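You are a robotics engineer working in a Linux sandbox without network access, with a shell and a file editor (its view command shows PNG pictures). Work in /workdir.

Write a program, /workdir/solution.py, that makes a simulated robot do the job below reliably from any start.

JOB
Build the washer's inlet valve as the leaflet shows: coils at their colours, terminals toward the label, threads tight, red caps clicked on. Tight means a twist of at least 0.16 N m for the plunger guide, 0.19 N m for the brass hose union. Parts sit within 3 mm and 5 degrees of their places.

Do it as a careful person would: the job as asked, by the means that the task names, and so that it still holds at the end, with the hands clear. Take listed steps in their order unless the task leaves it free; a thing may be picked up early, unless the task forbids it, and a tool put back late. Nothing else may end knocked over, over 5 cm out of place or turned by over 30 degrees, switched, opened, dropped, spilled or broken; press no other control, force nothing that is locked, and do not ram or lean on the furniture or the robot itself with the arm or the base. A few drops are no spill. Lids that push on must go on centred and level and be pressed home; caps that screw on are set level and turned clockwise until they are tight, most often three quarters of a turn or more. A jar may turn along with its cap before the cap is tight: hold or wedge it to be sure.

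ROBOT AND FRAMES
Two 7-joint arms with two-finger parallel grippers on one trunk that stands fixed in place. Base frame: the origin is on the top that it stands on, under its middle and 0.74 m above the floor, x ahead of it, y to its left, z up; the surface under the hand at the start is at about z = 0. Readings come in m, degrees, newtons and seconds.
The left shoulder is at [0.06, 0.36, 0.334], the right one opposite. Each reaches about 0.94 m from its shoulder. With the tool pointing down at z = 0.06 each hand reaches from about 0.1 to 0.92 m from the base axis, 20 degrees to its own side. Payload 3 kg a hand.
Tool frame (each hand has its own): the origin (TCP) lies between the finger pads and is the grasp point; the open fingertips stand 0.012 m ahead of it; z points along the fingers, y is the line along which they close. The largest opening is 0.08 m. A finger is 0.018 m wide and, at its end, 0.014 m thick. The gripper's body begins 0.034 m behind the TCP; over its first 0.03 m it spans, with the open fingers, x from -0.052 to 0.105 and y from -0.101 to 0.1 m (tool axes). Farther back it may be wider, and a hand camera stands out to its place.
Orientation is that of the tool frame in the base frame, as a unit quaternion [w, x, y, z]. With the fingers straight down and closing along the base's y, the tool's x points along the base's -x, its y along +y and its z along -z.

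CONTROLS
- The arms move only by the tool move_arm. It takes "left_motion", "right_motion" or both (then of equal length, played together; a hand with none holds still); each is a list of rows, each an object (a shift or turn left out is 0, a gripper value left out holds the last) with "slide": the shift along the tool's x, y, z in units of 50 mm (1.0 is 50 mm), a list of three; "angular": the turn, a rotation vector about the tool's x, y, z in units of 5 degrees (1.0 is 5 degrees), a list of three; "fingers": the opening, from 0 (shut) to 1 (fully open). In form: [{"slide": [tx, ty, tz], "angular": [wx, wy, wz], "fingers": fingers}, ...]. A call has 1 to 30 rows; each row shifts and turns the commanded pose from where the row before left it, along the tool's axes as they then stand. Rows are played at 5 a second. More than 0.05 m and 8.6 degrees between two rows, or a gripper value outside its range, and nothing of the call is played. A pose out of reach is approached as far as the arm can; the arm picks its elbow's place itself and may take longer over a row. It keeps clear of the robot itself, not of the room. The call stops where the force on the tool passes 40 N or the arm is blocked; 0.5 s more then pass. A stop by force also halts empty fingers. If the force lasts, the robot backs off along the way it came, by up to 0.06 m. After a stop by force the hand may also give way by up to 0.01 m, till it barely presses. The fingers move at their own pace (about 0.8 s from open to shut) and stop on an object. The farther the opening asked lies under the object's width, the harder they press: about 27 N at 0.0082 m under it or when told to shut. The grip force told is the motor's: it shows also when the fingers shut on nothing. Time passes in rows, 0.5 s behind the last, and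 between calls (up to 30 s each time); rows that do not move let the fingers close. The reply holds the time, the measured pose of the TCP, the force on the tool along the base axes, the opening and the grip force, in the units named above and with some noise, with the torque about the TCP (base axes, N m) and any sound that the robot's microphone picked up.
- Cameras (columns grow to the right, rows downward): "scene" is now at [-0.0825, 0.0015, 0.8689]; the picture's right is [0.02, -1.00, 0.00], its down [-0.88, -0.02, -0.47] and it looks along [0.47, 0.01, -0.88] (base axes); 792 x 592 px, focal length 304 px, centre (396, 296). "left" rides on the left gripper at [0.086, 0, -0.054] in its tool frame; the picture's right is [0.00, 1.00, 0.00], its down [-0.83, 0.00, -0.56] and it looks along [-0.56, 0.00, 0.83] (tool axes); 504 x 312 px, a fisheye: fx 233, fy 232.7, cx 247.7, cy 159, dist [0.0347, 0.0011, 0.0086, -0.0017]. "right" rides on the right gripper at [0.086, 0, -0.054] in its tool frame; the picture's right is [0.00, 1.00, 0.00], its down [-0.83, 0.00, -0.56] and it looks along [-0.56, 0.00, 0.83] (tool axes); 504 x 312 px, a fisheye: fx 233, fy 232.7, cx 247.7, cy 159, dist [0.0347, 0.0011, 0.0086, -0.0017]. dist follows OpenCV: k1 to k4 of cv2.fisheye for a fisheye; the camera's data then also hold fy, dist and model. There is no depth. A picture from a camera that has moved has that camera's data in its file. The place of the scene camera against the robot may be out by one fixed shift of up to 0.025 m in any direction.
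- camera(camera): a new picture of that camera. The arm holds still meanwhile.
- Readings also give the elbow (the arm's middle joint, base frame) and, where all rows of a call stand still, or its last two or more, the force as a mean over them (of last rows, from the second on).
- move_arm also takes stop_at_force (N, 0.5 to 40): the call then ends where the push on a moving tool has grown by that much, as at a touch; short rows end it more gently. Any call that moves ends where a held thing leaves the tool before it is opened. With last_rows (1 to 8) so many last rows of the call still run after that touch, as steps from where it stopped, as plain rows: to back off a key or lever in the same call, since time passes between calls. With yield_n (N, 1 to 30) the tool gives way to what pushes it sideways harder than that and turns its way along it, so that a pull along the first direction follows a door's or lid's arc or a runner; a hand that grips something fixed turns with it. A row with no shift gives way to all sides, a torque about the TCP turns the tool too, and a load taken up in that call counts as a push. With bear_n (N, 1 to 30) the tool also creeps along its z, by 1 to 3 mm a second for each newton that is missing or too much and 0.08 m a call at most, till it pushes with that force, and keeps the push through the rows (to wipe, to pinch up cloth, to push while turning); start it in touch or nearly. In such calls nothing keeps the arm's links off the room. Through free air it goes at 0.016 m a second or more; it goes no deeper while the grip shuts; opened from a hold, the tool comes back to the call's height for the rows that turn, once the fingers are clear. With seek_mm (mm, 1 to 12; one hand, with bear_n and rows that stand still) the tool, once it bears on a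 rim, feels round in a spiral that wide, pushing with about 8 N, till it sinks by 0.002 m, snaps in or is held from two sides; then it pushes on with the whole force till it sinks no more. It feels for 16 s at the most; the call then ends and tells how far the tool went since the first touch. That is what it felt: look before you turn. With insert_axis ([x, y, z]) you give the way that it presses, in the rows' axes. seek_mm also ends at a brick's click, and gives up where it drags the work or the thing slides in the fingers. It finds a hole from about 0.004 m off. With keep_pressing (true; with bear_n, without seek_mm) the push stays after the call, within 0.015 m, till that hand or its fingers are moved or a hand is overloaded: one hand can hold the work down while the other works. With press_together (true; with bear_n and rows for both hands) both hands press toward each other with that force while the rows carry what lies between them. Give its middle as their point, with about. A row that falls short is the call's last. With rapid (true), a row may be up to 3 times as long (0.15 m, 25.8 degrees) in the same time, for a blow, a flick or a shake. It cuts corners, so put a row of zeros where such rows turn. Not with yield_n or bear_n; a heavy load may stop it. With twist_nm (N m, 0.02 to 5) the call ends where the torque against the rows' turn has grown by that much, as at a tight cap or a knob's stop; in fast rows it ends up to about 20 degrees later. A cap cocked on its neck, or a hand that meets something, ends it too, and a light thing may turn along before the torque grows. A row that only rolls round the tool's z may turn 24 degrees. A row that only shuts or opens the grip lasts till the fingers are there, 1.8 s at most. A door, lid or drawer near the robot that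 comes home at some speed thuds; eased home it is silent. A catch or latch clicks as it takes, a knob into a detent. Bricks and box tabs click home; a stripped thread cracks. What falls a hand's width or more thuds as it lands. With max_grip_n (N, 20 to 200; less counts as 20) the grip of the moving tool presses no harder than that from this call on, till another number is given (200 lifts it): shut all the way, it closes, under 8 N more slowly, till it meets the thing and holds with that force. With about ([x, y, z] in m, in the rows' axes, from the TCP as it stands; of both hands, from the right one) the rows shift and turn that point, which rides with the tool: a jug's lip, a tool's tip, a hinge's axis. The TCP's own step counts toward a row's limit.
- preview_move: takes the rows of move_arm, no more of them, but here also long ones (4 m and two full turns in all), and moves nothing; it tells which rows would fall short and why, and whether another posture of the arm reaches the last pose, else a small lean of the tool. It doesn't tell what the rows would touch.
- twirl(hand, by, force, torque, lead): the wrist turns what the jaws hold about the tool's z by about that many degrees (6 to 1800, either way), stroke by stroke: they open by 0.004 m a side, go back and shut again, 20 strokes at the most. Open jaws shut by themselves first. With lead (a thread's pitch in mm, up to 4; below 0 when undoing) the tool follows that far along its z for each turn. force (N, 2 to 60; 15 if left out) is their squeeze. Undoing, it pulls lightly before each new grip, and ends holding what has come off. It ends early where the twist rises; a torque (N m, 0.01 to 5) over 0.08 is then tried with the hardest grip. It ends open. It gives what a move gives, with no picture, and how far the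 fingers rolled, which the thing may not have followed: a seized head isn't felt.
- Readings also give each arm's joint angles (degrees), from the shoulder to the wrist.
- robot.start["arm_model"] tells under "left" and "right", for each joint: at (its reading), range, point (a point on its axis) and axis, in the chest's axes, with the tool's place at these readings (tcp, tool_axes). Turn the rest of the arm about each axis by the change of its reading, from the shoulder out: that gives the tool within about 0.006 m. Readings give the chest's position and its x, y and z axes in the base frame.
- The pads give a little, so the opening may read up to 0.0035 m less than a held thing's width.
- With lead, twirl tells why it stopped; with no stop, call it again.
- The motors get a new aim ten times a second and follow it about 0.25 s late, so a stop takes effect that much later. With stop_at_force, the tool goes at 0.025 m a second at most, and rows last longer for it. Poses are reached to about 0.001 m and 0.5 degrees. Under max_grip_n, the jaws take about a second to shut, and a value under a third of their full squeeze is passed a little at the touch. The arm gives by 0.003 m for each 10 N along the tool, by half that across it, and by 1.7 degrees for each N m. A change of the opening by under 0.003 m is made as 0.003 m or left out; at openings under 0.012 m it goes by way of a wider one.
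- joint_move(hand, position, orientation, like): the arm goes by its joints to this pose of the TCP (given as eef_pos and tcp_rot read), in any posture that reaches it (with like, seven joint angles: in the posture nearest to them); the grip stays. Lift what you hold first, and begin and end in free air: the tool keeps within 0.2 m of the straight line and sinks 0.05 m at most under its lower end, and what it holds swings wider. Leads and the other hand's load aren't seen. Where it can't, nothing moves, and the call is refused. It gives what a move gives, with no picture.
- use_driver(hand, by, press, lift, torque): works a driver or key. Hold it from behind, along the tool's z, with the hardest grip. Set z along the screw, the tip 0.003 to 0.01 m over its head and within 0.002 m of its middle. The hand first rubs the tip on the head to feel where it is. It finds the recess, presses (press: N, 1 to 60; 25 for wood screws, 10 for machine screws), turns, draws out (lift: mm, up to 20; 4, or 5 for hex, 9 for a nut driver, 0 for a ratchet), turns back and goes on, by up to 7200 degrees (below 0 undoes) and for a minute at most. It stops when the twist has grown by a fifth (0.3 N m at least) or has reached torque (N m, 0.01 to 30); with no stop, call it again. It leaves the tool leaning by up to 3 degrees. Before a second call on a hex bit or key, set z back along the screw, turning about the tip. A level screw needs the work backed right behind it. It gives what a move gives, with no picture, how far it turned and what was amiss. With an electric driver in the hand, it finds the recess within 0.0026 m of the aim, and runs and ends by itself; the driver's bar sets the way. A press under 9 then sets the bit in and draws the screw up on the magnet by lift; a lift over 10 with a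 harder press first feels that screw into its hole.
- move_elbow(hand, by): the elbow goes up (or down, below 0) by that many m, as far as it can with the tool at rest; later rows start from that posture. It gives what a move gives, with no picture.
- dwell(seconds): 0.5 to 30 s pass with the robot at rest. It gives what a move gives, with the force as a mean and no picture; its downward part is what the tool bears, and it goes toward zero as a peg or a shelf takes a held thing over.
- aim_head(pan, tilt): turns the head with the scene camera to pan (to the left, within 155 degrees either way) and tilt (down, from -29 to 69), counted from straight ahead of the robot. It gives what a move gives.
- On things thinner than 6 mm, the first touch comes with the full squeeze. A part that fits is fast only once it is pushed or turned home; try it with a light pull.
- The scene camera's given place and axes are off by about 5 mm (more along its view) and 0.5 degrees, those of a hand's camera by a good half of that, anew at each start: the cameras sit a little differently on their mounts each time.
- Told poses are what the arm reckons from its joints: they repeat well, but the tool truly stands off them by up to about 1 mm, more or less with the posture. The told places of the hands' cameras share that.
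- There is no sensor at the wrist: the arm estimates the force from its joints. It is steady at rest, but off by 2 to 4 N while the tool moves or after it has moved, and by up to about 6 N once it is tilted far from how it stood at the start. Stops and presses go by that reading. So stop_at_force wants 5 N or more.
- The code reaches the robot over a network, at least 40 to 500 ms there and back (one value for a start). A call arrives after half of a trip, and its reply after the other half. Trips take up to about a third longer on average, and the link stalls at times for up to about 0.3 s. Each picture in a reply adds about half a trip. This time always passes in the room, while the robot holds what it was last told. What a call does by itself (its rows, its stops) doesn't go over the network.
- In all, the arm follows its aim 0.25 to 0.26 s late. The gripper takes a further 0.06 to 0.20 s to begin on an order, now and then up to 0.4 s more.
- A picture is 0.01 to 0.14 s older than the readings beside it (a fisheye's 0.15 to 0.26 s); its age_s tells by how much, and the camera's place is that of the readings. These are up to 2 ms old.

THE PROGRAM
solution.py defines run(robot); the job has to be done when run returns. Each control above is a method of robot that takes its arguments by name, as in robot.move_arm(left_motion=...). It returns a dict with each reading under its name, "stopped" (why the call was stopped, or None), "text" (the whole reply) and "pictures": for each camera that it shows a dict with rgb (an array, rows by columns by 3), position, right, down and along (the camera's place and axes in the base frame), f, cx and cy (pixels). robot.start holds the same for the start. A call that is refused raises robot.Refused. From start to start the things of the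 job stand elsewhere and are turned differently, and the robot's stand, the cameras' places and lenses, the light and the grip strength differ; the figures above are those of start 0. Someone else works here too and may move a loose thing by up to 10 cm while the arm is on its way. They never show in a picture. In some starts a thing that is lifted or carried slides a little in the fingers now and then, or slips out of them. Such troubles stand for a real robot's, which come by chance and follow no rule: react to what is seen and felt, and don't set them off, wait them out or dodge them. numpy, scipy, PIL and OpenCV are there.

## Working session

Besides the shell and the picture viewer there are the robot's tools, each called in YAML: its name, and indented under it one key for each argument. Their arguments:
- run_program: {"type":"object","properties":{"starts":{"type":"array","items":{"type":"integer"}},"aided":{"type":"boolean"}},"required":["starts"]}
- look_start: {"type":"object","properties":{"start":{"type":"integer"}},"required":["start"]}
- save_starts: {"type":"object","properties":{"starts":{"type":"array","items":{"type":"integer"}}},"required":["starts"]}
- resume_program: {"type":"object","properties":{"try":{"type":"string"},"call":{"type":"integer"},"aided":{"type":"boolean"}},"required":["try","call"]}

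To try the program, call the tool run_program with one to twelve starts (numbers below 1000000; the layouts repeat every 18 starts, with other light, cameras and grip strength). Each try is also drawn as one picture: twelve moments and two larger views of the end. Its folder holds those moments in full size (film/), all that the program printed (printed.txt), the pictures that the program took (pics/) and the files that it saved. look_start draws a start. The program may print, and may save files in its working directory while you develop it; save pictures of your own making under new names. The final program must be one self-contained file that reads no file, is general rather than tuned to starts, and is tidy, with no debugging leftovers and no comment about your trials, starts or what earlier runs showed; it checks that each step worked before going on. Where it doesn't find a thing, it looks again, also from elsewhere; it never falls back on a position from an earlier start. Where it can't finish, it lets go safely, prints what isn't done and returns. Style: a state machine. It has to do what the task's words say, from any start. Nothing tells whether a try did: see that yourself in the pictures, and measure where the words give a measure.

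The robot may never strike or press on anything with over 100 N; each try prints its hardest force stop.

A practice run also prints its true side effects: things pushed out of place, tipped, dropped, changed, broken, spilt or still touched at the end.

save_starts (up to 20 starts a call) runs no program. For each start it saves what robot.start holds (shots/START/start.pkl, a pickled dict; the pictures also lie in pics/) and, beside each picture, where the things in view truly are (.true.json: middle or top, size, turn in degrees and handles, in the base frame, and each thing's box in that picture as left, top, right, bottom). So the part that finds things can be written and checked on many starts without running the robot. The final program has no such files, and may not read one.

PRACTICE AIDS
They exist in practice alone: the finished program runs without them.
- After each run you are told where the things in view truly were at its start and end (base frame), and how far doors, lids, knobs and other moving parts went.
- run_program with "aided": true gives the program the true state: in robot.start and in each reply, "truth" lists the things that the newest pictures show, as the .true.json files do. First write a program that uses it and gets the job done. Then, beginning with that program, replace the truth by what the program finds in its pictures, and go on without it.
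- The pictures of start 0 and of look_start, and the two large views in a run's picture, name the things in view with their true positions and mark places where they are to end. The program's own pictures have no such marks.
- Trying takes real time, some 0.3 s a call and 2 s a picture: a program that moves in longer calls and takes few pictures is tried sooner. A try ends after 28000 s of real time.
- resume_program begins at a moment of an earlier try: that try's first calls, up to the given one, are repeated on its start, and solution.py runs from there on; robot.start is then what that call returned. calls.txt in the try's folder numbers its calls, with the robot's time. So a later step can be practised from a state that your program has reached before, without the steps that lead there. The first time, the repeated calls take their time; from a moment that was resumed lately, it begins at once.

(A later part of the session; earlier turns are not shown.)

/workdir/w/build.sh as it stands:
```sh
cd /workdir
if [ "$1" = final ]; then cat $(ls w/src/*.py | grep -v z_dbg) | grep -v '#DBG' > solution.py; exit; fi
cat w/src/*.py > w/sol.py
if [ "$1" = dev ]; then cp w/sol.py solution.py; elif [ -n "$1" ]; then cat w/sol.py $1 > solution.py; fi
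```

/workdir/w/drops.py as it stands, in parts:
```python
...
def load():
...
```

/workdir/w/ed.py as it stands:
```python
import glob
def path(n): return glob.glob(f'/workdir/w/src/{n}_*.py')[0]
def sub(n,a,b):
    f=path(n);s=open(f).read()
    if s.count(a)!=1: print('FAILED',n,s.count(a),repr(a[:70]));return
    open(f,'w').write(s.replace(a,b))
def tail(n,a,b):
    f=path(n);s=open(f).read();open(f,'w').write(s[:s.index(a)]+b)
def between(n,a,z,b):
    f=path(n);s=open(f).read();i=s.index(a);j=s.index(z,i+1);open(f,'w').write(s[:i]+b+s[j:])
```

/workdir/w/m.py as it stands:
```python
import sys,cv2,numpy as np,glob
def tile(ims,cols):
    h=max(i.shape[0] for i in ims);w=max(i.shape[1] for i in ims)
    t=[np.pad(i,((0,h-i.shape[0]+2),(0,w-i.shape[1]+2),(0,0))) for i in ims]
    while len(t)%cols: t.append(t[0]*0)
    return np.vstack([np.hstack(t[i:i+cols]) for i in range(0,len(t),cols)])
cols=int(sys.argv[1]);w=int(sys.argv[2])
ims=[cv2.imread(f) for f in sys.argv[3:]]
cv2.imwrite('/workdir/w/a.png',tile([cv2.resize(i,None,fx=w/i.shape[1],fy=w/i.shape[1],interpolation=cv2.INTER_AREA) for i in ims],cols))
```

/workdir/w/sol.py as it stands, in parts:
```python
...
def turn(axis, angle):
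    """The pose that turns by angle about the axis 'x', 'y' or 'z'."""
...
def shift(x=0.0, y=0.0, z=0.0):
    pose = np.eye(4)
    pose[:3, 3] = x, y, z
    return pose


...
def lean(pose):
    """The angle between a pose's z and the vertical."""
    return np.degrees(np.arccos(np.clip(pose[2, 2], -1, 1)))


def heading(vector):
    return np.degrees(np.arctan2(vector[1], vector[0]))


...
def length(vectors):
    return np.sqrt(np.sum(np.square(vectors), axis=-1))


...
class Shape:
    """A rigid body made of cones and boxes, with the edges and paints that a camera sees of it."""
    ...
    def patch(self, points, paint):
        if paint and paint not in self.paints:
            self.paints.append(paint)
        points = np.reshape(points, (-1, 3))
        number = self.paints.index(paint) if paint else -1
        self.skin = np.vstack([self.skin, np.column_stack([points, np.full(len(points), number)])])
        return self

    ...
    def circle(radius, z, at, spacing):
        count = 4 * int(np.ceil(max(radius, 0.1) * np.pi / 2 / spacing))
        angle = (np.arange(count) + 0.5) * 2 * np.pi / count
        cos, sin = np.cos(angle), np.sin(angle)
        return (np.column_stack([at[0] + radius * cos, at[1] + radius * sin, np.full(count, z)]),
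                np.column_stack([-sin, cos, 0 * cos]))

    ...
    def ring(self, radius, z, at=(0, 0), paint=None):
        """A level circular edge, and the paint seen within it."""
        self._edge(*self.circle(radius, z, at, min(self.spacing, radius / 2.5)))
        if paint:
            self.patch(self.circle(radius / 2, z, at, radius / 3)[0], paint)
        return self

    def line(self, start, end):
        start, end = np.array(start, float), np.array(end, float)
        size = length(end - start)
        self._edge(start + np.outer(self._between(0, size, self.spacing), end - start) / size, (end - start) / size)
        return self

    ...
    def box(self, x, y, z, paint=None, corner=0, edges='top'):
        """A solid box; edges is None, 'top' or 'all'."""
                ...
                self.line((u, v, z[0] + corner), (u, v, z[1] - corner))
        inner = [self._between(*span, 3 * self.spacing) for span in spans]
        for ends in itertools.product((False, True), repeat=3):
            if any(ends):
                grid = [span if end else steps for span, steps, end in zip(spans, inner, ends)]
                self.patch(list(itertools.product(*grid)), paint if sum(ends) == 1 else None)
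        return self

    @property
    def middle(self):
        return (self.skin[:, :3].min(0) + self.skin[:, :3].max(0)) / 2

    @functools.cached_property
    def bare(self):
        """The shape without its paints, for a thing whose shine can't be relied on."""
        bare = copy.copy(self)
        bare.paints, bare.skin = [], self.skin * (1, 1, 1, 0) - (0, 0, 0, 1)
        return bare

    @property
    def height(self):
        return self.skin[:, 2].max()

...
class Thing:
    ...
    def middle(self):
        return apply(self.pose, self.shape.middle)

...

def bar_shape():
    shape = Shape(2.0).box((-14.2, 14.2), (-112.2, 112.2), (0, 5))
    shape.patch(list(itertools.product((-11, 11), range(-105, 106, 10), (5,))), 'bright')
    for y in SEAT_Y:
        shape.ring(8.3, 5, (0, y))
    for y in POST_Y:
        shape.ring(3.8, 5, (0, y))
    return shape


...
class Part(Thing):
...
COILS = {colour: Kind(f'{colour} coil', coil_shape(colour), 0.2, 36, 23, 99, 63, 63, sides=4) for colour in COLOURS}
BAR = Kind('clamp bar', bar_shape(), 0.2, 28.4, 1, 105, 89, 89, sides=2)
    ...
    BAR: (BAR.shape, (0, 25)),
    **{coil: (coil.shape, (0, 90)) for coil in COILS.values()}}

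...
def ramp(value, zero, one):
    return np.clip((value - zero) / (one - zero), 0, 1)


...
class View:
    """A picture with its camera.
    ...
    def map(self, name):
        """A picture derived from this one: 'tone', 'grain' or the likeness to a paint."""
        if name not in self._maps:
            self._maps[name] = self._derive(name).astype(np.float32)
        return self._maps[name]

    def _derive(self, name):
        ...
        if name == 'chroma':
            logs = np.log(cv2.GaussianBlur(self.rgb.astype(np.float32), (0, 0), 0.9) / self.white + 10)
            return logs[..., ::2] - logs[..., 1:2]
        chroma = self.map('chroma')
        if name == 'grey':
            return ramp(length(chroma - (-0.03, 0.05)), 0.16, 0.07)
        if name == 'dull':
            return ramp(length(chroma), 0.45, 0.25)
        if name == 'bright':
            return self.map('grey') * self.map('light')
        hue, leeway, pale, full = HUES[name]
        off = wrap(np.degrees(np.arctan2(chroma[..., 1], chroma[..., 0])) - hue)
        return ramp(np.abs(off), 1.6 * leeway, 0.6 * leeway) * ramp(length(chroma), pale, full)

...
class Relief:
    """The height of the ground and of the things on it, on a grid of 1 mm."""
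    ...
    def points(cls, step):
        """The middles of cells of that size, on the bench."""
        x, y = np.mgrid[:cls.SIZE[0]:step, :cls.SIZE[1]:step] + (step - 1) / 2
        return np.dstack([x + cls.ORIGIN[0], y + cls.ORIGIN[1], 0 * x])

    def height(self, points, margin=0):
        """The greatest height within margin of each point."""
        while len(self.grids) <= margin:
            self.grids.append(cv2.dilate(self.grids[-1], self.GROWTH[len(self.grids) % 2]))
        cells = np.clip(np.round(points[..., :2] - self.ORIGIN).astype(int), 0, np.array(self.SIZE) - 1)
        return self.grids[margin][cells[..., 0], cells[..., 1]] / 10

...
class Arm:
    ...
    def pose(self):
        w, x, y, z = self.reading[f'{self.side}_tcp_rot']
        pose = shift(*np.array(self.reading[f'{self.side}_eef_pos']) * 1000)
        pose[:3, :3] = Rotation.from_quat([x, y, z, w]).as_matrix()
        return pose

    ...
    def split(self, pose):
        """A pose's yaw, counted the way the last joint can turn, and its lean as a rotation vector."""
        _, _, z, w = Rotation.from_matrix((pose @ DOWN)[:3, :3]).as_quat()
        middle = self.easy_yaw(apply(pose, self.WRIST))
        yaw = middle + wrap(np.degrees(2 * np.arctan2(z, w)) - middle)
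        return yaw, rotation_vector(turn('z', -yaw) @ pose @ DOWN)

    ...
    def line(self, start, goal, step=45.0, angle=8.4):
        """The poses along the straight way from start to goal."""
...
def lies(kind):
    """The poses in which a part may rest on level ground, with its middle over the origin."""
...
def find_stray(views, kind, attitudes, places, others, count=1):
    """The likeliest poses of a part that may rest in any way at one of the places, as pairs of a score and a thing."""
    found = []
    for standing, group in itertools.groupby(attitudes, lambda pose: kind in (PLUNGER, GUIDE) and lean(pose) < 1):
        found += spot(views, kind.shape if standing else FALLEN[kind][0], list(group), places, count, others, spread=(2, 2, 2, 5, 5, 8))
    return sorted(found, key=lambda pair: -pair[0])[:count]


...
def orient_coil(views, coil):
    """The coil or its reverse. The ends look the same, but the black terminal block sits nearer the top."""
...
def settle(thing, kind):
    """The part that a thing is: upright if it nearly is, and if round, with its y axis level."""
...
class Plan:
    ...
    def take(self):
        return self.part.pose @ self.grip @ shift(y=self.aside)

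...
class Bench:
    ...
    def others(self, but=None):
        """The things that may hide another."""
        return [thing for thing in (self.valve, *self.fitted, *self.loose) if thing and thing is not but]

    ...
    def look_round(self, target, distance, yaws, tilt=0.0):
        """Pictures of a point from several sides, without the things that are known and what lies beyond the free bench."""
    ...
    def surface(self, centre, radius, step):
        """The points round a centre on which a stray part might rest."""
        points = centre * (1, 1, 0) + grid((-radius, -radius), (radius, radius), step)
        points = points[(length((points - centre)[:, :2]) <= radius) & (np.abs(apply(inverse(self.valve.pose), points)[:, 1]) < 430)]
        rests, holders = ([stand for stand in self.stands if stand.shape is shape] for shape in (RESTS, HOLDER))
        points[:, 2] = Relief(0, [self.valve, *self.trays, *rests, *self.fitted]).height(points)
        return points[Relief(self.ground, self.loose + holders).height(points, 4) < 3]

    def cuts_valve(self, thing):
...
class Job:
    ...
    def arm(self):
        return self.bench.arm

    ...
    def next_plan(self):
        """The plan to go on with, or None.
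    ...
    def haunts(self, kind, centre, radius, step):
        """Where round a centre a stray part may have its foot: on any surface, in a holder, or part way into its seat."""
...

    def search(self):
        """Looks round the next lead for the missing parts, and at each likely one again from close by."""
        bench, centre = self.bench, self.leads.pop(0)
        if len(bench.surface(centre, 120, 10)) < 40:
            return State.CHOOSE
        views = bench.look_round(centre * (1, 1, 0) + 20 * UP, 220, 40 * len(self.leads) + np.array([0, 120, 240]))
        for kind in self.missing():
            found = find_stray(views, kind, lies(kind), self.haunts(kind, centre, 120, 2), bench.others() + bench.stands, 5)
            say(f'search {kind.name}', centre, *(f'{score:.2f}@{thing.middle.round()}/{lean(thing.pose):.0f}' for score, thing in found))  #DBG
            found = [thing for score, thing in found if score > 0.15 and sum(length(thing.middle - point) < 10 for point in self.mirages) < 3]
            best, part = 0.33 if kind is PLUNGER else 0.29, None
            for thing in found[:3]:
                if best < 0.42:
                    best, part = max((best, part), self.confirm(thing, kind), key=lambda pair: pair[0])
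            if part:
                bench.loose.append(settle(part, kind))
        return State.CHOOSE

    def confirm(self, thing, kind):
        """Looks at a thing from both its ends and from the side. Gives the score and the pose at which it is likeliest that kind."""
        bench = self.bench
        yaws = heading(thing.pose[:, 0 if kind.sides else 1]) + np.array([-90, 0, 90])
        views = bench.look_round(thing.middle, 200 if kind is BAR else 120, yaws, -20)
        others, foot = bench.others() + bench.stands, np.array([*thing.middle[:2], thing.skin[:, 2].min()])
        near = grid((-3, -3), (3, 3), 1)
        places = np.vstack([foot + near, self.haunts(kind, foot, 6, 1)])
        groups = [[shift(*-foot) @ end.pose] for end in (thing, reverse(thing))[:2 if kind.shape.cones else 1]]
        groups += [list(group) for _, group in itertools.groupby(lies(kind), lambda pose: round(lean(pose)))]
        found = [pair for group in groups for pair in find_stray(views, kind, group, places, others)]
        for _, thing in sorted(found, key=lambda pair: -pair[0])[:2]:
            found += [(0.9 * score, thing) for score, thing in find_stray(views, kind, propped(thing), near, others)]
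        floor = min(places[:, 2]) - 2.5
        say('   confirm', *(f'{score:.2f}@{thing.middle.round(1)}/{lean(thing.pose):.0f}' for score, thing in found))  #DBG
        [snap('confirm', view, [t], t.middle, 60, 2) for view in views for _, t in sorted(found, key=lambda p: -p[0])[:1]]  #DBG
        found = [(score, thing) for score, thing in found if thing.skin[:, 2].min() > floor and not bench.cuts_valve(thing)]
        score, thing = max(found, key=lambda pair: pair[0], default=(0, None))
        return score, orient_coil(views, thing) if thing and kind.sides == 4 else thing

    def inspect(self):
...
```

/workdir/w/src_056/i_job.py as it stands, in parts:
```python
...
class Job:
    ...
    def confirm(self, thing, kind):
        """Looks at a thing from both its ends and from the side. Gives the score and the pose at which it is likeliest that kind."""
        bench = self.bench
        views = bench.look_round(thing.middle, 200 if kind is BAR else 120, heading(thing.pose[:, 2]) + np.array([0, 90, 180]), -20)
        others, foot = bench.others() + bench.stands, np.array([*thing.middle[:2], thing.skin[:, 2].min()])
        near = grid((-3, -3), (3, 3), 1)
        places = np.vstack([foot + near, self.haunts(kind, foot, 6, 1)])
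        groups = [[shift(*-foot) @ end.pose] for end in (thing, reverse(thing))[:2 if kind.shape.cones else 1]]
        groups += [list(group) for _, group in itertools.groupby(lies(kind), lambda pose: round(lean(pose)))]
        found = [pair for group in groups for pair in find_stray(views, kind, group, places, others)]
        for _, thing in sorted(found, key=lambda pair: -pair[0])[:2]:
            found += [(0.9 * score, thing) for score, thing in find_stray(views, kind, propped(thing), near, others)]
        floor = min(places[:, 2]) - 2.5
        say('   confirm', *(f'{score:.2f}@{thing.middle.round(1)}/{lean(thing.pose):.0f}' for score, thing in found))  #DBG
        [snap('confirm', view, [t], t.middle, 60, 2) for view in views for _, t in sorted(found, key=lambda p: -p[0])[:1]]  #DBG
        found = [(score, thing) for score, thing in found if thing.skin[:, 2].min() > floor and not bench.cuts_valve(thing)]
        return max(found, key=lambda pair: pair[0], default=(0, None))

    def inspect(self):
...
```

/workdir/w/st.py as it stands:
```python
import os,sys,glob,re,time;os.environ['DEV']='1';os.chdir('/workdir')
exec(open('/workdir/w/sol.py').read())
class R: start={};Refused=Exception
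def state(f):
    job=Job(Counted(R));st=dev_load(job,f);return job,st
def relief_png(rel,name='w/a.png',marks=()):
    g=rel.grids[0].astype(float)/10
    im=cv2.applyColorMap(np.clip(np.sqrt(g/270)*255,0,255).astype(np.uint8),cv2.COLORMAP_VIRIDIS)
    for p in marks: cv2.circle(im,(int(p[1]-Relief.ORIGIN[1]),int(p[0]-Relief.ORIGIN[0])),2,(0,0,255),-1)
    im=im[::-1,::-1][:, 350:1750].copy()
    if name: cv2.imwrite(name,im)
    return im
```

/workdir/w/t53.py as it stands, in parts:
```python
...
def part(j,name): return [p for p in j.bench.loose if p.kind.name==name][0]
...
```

View /workdir/w/a.png

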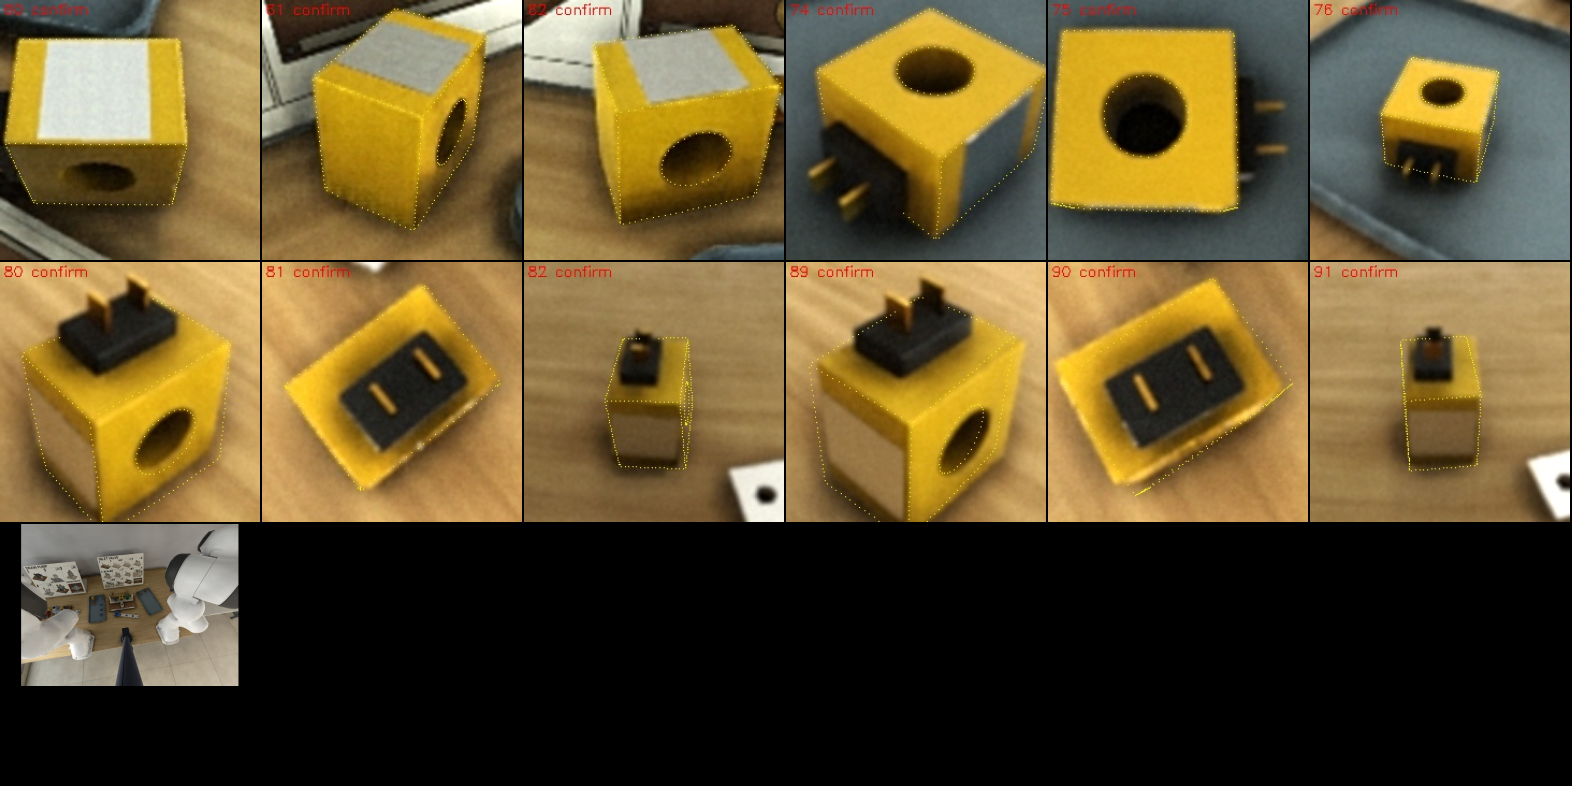

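```bash
cd /workdir/w; python3 - <<'E'
from ed import *
sub('c','''def bar_shape():''','''def fallen_coil_shape(colour):
    """A coil as it looks from all sides, whichever of its ends is which."""
    shape = Shape(1.8).box((-18, 18), (-18, 18), (0, 26), edges='all')
    for z in (0, 26):
        shape.ring(8.3, z).patch(Shape.circle(14, z, (0, 0), 11)[0], colour)
    for x, y in itertools.product((-11, 11), (-18, 18)):
        shape.line((x, y, 2), (x, y, 24))
    shape.patch([(x, y, z) for x, y in ((18, -9), (18, 0), (18, 9), (-18, -15), (-18, 15)) for z in (8, 18)], colour)
    shape.box((-23, -18), (-11, 11), (4, 22), edges=None).box((-31, -23), (-5.5, 5.5), (7, 19), edges=None)
    return shape.patch([(-23, -9, 13), (-23, 9, 13), (-21, -11, 13), (-21, 11, 13)], 'black')


def bar_shape():''')
sub('c',"**{coil: (coil.shape, (0, 90)) for coil in COILS.values()}}","**{coil: (fallen_coil_shape(colour), (0, 90)) for colour, coil in COILS.items()}}")
sub('d',"""        if name == 'bright':
""","""        if name == 'black':
            return ramp(length(chroma), 0.55, 0.3) * self.map('dark')
        if name == 'bright':
""")
sub('h','''        points[:, 2] = Relief(0, [self.valve, *self.trays, *rests, *self.fitted]).height(points)
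        return points[Relief(self.ground, self.loose + holders).height(points, 4) < 3]
''','''        points = points[Relief(self.ground, [part for part in self.loose if part.kind is not BAR] + holders).height(points, 4) < 3]
        points[:, 2] = Relief(0, [*self.others(), *self.trays, *rests]).height(points)
        return points
''')
E
bash build.sh; cd ..; cat > w/t55.py <<'E'
exec(open('/workdir/w/st.py').read())
import json
snap=lambda *a,**k:None
def trial(R_,stf,name,P,lo,hi,limit=3):
    job,st=state(f'runs/{R_}/st_{stf}.pkl');b=job.bench;kind=COILS[name];P=np.array(P,float);near,far=[],[]
    b.loose=[p for p in b.loose if p.kind is not kind]
    for f in sorted(glob.glob(f'runs/{R_}/pics/*t.json'),key=lambda f:int(f.split('/')[-1].split('_')[0])):
        n=int(f.split('/')[-1].split('_')[0]);arm=b.arms['left' in f]
        if not lo<=n<=hi: continue
        p=json.load(open(f));p['rgb']=cv2.imread(f[:-4]+'png')[...,::-1].copy();v=View(p,arm.mount,arm.white)
        tool=v.told.copy();way=P-v.eye;g=v.pose[:3,:3]@np.array([0,-0.11,0.99])
        off=np.degrees(np.arccos(way@g/length(way)/length(g)))
        (near if off<12 and length(way)<215 else far if off<40 and length(way)<330 else []).append((n,v))
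    print('##',R_,P,[n for n,_ in far][:6],[n for n,_ in near][:9],flush=True)
    for group in (far[:3],):
        vs=[v for _,v in group]
        found=find_stray(vs,kind,lies(kind),job.haunts(kind,P,40,2),b.others()+b.stands,3)
        print('  search',*(f'{s:.2f}@{t.middle.round()}/{lean(t.pose):.0f}' for s,t in found))
    for k in range(0,min(len(near)-2,3*limit),3):
        b.look_round=lambda *a,k=k:[v for _,v in near[k:k+3]]
        s,t=job.confirm(found[0][1],kind);print('  ->',round(s,2),t.middle.round(),t.pose[:3,0].round(1),t.pose[:3,2].round(1),flush=True)
if sys.argv[1]=='a':
    trial('057_start74',706,'yellow',(204,-160,25),740,860,2)
    trial('057_start74',1011,'yellow',(164,-68,25),1050,1130,2)
    trial('057_start74',571,'yellow',(512,-168,19),630,660,1)
else:
    trial('057_start74',646,'yellow',(325,-321,17),700,724,1)
    trial('057_start71',795,'blue',(224,61,18),835,900,1)
    trial('057_start71',643,'blue',(298,-159,18),690,720,1)
    trial('056_start70',518,'yellow',(288,-597,25),572,593,1)
E
(timeout 100 python3 w/t55.py a > /tmp/ta.txt 2>&1 &); timeout 100 python3 w/t55.py b > /tmp/tb.txt 2>&1; sleep 2; cut -c1-200 /tmp/ta.txt /tmp/tb.txt
```

```text
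## 057_start74 [ 204. -160.   25.] [755, 768, 772, 776, 801, 805] [747, 750, 758, 762, 765, 780, 783, 787, 791]
## 057_start74 [ 325. -321.   17.] [] [707, 711, 714, 718, 721, 724]
  search
Traceback (most recent call last):
  File "/workdir/w/t55.py", line 27, in <module>
    trial('057_start74',646,'yellow',(325,-321,17),700,724,1)
    ~~~~~^^^^^^^^^^^^^^^^^^^^^^^^^^^^^^^^^^^^^^^^^^^^^^^^^^^^
  File "/workdir/w/t55.py", line 21, in trial
    s,t=job.confirm(found[0][1],kind);print('  ->',round(s,2),t.middle.round(),t.pose[:3,0].round(1),t.pose[:3,2].round(1),flush=True)
                    ~~~~~^^^
IndexError: list index out of range
```

```bash
cd /workdir; pkill -f t55.py; sed -i 's/for group in (far\[:3\],):/for group in ((far or near)[:3],):/' w/t55.py; timeout 100 python3 w/t55.py a > /tmp/ta.txt 2>&1 & timeout 100 python3 w/t55.py b > /tmp/tb.txt 2>&1; wait; cut -c1-200 /tmp/ta.txt /tmp/tb.txt
```

```text
## 057_start74 [ 204. -160.   25.] [755, 768, 772, 776, 801, 805] [747, 750, 758, 762, 765, 780, 783, 787, 791]
  search 0.42@[ 204. -160.   25.]/89 0.20@[ 202. -172.   13.]/3 0.15@[ 191. -161.   18.]/89
   confirm 0.54@[ 203.4 -160.5   25. ]/90 0.12@[ 199.2 -159.8   14.4]/2 0.59@[ 203.6 -160.4   25.6]/90 0.42@[ 204.6 -159.4   27.6]/96 0.42@[ 204.5 -159.4   27. ]/96
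   terminals 3 0.01 0.99
  -> 0.59 [ 204. -160.   26.] [-0.  0. -1.] [-0. -1. -0.]
   confirm 0.43@[ 203.3 -159.8   24.6]/91 0.11@[ 204.6 -158.1   12.9]/1 0.43@[ 203.4 -159.9   24.7]/91 0.40@[ 203.4 -159.2   24.7]/96 0.40@[ 203.5 -159.    24.8]/97
   terminals 3 0.03 0.99
  -> 0.43 [ 203. -160.   25.] [-0.  0. -1.] [-0. -1. -0.]
## 057_start74 [164. -68.  25.] [1050, 1102, 1106, 1109, 1116, 1119] [1059, 1063, 1066, 1070, 1074, 1078, 1081, 1085, 1088]
  search 0.19@[172. -56.  18.]/90 0.15@[158. -50.  17.]/89 0.12@[176. -41.  21.]/92
   confirm 0.05@[174.9 -61.6  18. ]/93 0.09@[168.8 -58.9  12.4]/3 0.09@[173.4 -60.8  18. ]/89 0.15@[167.2 -61.8  16.5]/5 0.09@[172.4 -61.5  19.9]/90
   terminals 0 0 0
  -> 0.15 [167. -62.  16.] [-0.5 -0.9  0.1] [0.1 0.1 1. ]
   confirm 0.04@[174.9 -50.9  18. ]/88 0.06@[170.  -58.2  12.9]/1 0.07@[173.9 -59.5  18.1]/90 0.07@[171.2 -60.6  23.6]/75 0.09@[168.7 -59.9  15.5]/14
   terminals 2 0.10 0.58
  -> 0.07 [174. -59.  18.] [-0.8 -0.6  0. ] [-0.6  0.8  0. ]
## 057_start74 [ 512. -168.   19.] [632, 636] [639, 642, 645, 649, 652, 656]
  search 0.28@[ 518. -180.   19.]/90 0.22@[ 515. -169.   19.]/89 0.21@[ 523. -162.   20.]/91
   confirm 0.55@[ 518.2 -179.4   19.4]/90 0.11@[ 522.4 -179.4   12. ]/3 0.55@[ 518.2 -179.4   19.4]/90 0.30@[ 520.9 -178.3   21.8]/78 0.32@[ 520.8 -178.4   21.7]/78
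   terminals 0 0 0
  -> 0.55 [ 518. -179.   19.] [-0.5  0.9  0. ] [0.9 0.5 0. ]
## 057_start74 [ 325. -321.   17.] [] [707, 711, 714, 718, 721, 724]
  search 0.68@[ 326. -321.   18.]/1 0.61@[ 319. -310.   18.]/1 0.49@[ 328. -312.   18.]/2
   confirm 0.68@[ 325.5 -321.5   17.7]/1 0.68@[ 325.5 -321.5   17.7]/1 0.20@[ 319.4 -323.3   22.3]/90 0.61@[ 325.6 -321.5   17.7]/1 0.61@[ 325.6 -321.5   17.7]/1
   terminals 1 0.99 0.00
  -> 0.68 [ 326. -321.   18.] [-0.5  0.9  0. ] [-0. -0. -1.]
## 057_start71 [224.  61.  18.] [837, 841, 844, 852, 859, 862] [855]
  search 0.08@[189.  71.  18.]/92 0.07@[193.  34.  17.]/90 0.07@[190.  59.  13.]/2
## 057_start71 [ 298. -159.   18.] [706, 713] [709, 717, 720]
  search 0.32@[ 298. -159.   18.]/91 0.29@[ 301. -172.   18.]/89 0.15@[ 297. -147.   19.]/89
   confirm 0.53@[ 297.9 -159.6   18.4]/91 0.12@[ 300.7 -163.6   13.6]/2 0.53@[ 297.8 -159.7   18.3]/91 0.26@[ 294.5 -159.4   20.7]/81 0.31@[ 297.4 -159.7   20.8]/83
   terminals 1 0.01 0.93
  -> 0.53 [ 298. -160.   18.] [ 0.2 -1.   0. ] [-1.  -0.2 -0. ]
## 056_start70 [ 288. -597.   25.] [575, 579, 582] [586, 589, 592]
  search 0.52@[ 285. -609.   25.]/0 0.45@[ 289. -597.   25.]/0 0.40@[ 293. -605.   25.]/1
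   confirm 0.36@[ 285.  -608.8   25.4]/0 0.36@[ 285.  -608.8   25.4]/0 0.11@[ 285.9 -606.6   35.6]/92 0.22@[ 283.  -610.2   27.7]/11 0.22@[ 283.  -610.2   27.7]/11
   terminals 2 1.00 1.00
  -> 0.36 [ 285. -609.   25.] [0.3 1.  0. ] [-0. -0.  1.]
```

```bash
cd /workdir/w; python3 - <<'E'
from ed import *
sub('b','''    @property
    def middle(self):
        return (self.skin''','''    @functools.cached_property
    def middle(self):
        return (self.skin''')
sub('c','''    return shape.patch([(-23, -9, 13)''','''    shape.middle = np.array([0.0, 0.0, 13.0])
    return shape.patch([(-23, -9, 13)''')
sub('i','''        score, thing = max(found, key=lambda pair: pair[0], default=(0, None))
        return score, orient_coil(views, thing) if thing and kind.sides == 4 else thing
''','''        return max(found, key=lambda pair: pair[0], default=(0, None))
''')
sub('i','''            if part:
                bench.loose.append(settle(part, kind))
''','''            if part and kind.sides == 4:
                part = orient_coil(bench.look_round(part.middle, 120, heading(part.pose[:, 0]) + np.array([-50, 0, 50]), -20), part)
            if part:
                bench.loose.append(settle(part, kind))
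''')
E
bash build.sh; cd ..; sed -i "s/(164,-68,25),1050,1130/(164,-68,25),1100,1135/; s/s,t=job.confirm(found\[0\]\[1\],kind);/s,t=job.confirm(found[0][1],kind);t=orient_coil(b.look_round(),t);/" w/t55.py; ls runs/057_start71/pics | grep -E '^8[3-6].*png' | tr '\n' ' '; python3 w/m.py 3 504 $(ls runs/057_start71/pics/8{37,41,44,52,55,59}_*.png); timeout 100 python3 w/t55.py a > /tmp/ta.txt 2>&1 & timeout 100 python3 w/t55.py b > /tmp/tb.txt 2>&1; wait; cut -c1-200 /tmp/ta.txt /tmp/tb.txt
```

```text
837_left.png 841_left.png 844_left.png 852_left.png 855_left.png 859_left.png 862_left.png 865_left.png 869_left.png ## 057_start74 [ 204. -160.   25.] [755, 768, 772, 776, 801, 805] [747, 750, 758, 762, 765, 780, 783, 787, 791]
  search 0.42@[ 204. -161.   19.]/89 0.14@[ 202. -172.   13.]/4 0.10@[ 214. -160.   19.]/91
   confirm 0.55@[ 203.3 -160.5   18.7]/90 0.21@[ 201.7 -165.3   13.1]/1 0.59@[ 203.6 -160.3   19.2]/90 0.42@[ 205.4 -158.7   20.7]/96 0.42@[ 205.3 -158.7   20.5]/96
   terminals 3 0.01 0.99
  -> 0.59 [ 204. -160.   19.] [-0.  0. -1.] [-0. -1. -0.]
   confirm 0.43@[ 203.4 -159.6   18.1]/91 0.15@[ 205.8 -159.8   13.9]/6 0.43@[ 203.4 -159.9   18.2]/90 0.40@[ 203.2 -158.2   18. ]/96 0.40@[ 203.1 -158.1   18. ]/97
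   terminals 3 0.03 0.99
  -> 0.43 [ 203. -160.   18.] [-0.  0. -1.] [-0. -1. -0.]
## 057_start74 [164. -68.  25.] [1102, 1106, 1109, 1116, 1119, 1122] []
  search 0.31@[164. -68.  17.]/89 0.10@[174. -75.  17.]/92 0.09@[151. -60.  17.]/92
## 057_start74 [ 512. -168.   19.] [632, 636] [639, 642, 645, 649, 652, 656]
  search 0.28@[ 515. -174.   19.]/90 0.19@[ 517. -165.   20.]/93 0.10@[ 526. -184.   14.]/1
   confirm 0.55@[ 515.1 -173.6   19.4]/90 0.17@[ 518.6 -171.1   15.1]/2 0.55@[ 515.1 -173.6   19.4]/90 0.30@[ 517.8 -172.6   21.7]/78 0.31@[ 517.8 -172.6   21.7]/78
   terminals 0 0 0
  -> 0.55 [ 515. -174.   19.] [-0.5  0.9  0. ] [ 0.9  0.5 -0. ]
## 057_start74 [ 325. -321.   17.] [] [707, 711, 714, 718, 721, 724]
  search 0.68@[ 322. -316.   18.]/1 0.14@[ 316. -306.   18.]/3 0.13@[ 326. -330.   23.]/92
   confirm 0.68@[ 322.2 -315.9   17.7]/1 0.68@[ 322.2 -315.9   17.7]/1 0.19@[ 324.9 -320.3   22.3]/90 0.61@[ 322.1 -315.8   17.6]/1 0.61@[ 322.2 -315.9   17.7]/2
   terminals 1 0.99 0.00
  -> 0.68 [ 322. -316.   18.] [-0.5  0.9  0. ] [-0. -0. -1.]
## 057_start71 [224.  61.  18.] [837, 841, 844, 852, 859, 862] [855]
  search 0.07@[188.  69.  12.]/1 0.06@[194.  34.  18.]/92 0.04@[198.  61.  13.]/1
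## 057_start71 [ 298. -159.   18.] [706, 713] [709, 717, 720]
  search 0.32@[ 299. -166.   18.]/90 0.16@[ 294. -177.   13.]/6 0.14@[ 297. -153.   18.]/89
   confirm 0.54@[ 299.3 -165.9   18.5]/91 0.11@[ 294.1 -168.2   13.4]/1 0.54@[ 299.3 -166.    18.5]/91 0.29@[ 298.8 -168.2   20.2]/85 0.30@[ 296.7 -167.6   20.6]/83
   terminals 1 0.01 0.93
  -> 0.54 [ 299. -166.   19.] [ 0.2 -1.   0. ] [-1.  -0.2 -0. ]
## 056_start70 [ 288. -597.   25.] [575, 579, 582] [586, 589, 592]
  search 0.53@[ 287. -603.   25.]/0 0.13@[ 297. -607.   25.]/3 0.09@[ 274. -598.   30.]/90
   confirm 0.37@[ 286.8 -602.6   25.4]/0 0.75@[ 286.8 -602.5   25.4]/0 0.16@[ 286.3 -608.8   29.3]/91 0.66@[ 286.6 -602.8   25.9]/2 0.31@[ 286.5 -603.    26.1]/2
   terminals 1 1.00 0.00
  -> 0.75 [ 287. -603.   25.] [-0.3 -1.  -0. ] [ 0.  0. -1.]
```

View /workdir/w/a.png

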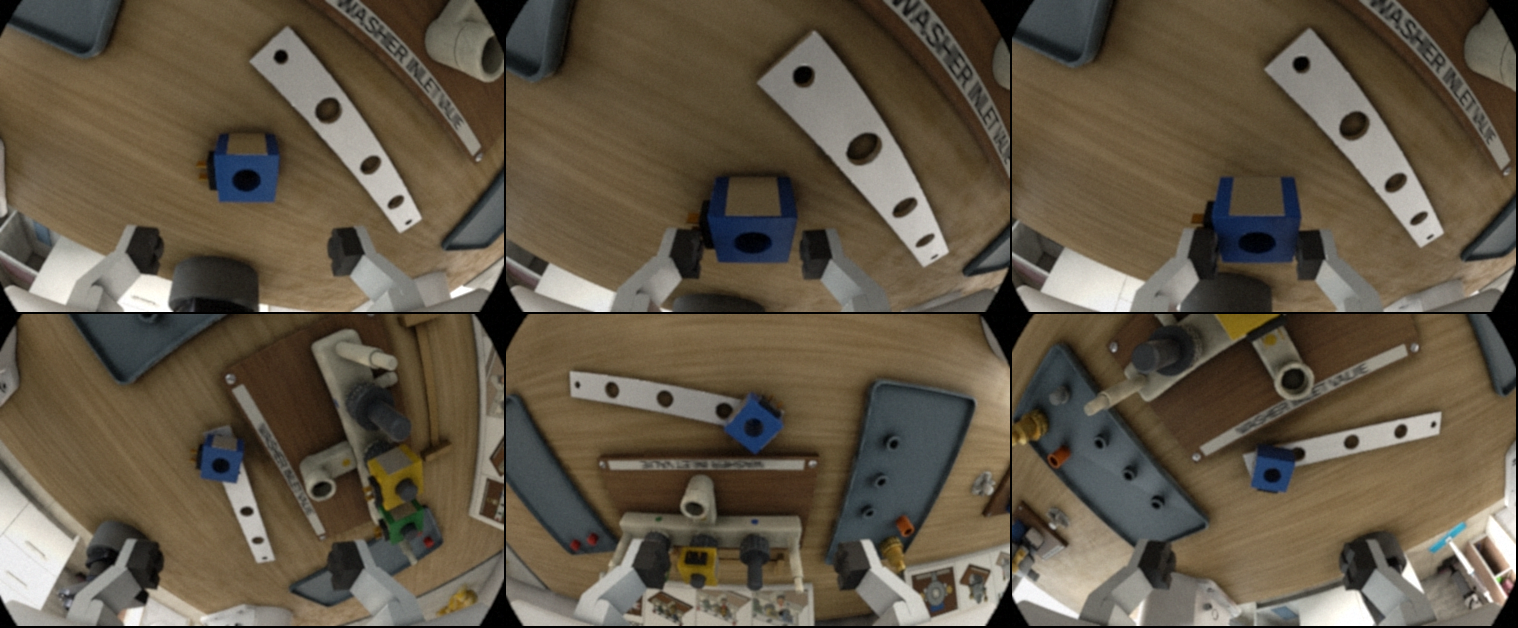

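```bash
cd /workdir; cat > w/t56.py <<'E'
import sys;sys.argv=['x','c'];src=open('/workdir/w/t55.py').read().split("if sys.argv[1]")[0].replace("off<12 and length(way)<215","off<12 and length(way)<150");exec(src)
trial('057_start71',795,'blue',(224,61,18),850,900,1)
job,st=state('runs/057_start71/st_795.pkl');b=job.bench;k=COILS['blue']
p=Part(k.shape,shift(228,66,5)@turn('z',-41),k);b.loose.append(p);q=job.next_plan();print(q.cost,q.place is not None,q.take[:3,3])
E
timeout 60 python3 w/t56.py 2>&1 | cut -c1-200 & (DEV=1 timeout 100 python3 -u w/mock.py runs/057_start74/st_525.pkl "yellow coil:204,-160,90,90" 2>&1 | cut -c1-200); wait
```

```text
## 057_start71 [224.  61.  18.] [852, 855, 859, 862, 865, 869] []
  search 0.62@[229.  57.  18.]/1 0.10@[231.  37.  21.]/92 0.09@[237.  50.  18.]/3
7.546001569126494 True [228.  66.  40.]
INSERT: mock
1s !! INSERT: mock
23s == [596] yellow coil t0 left cost 246 at [ 204. -173.   18.] lean 90>15 yaw -90>-30 tilt -28>47 aside 0 to [162.3 -67.6   4.7] q3 5.70
The inlet valve is built.
```

```bash
cd /workdir; bash w/build.sh dev; python3 -m py_compile solution.py && echo ok
```

```text
ok
```

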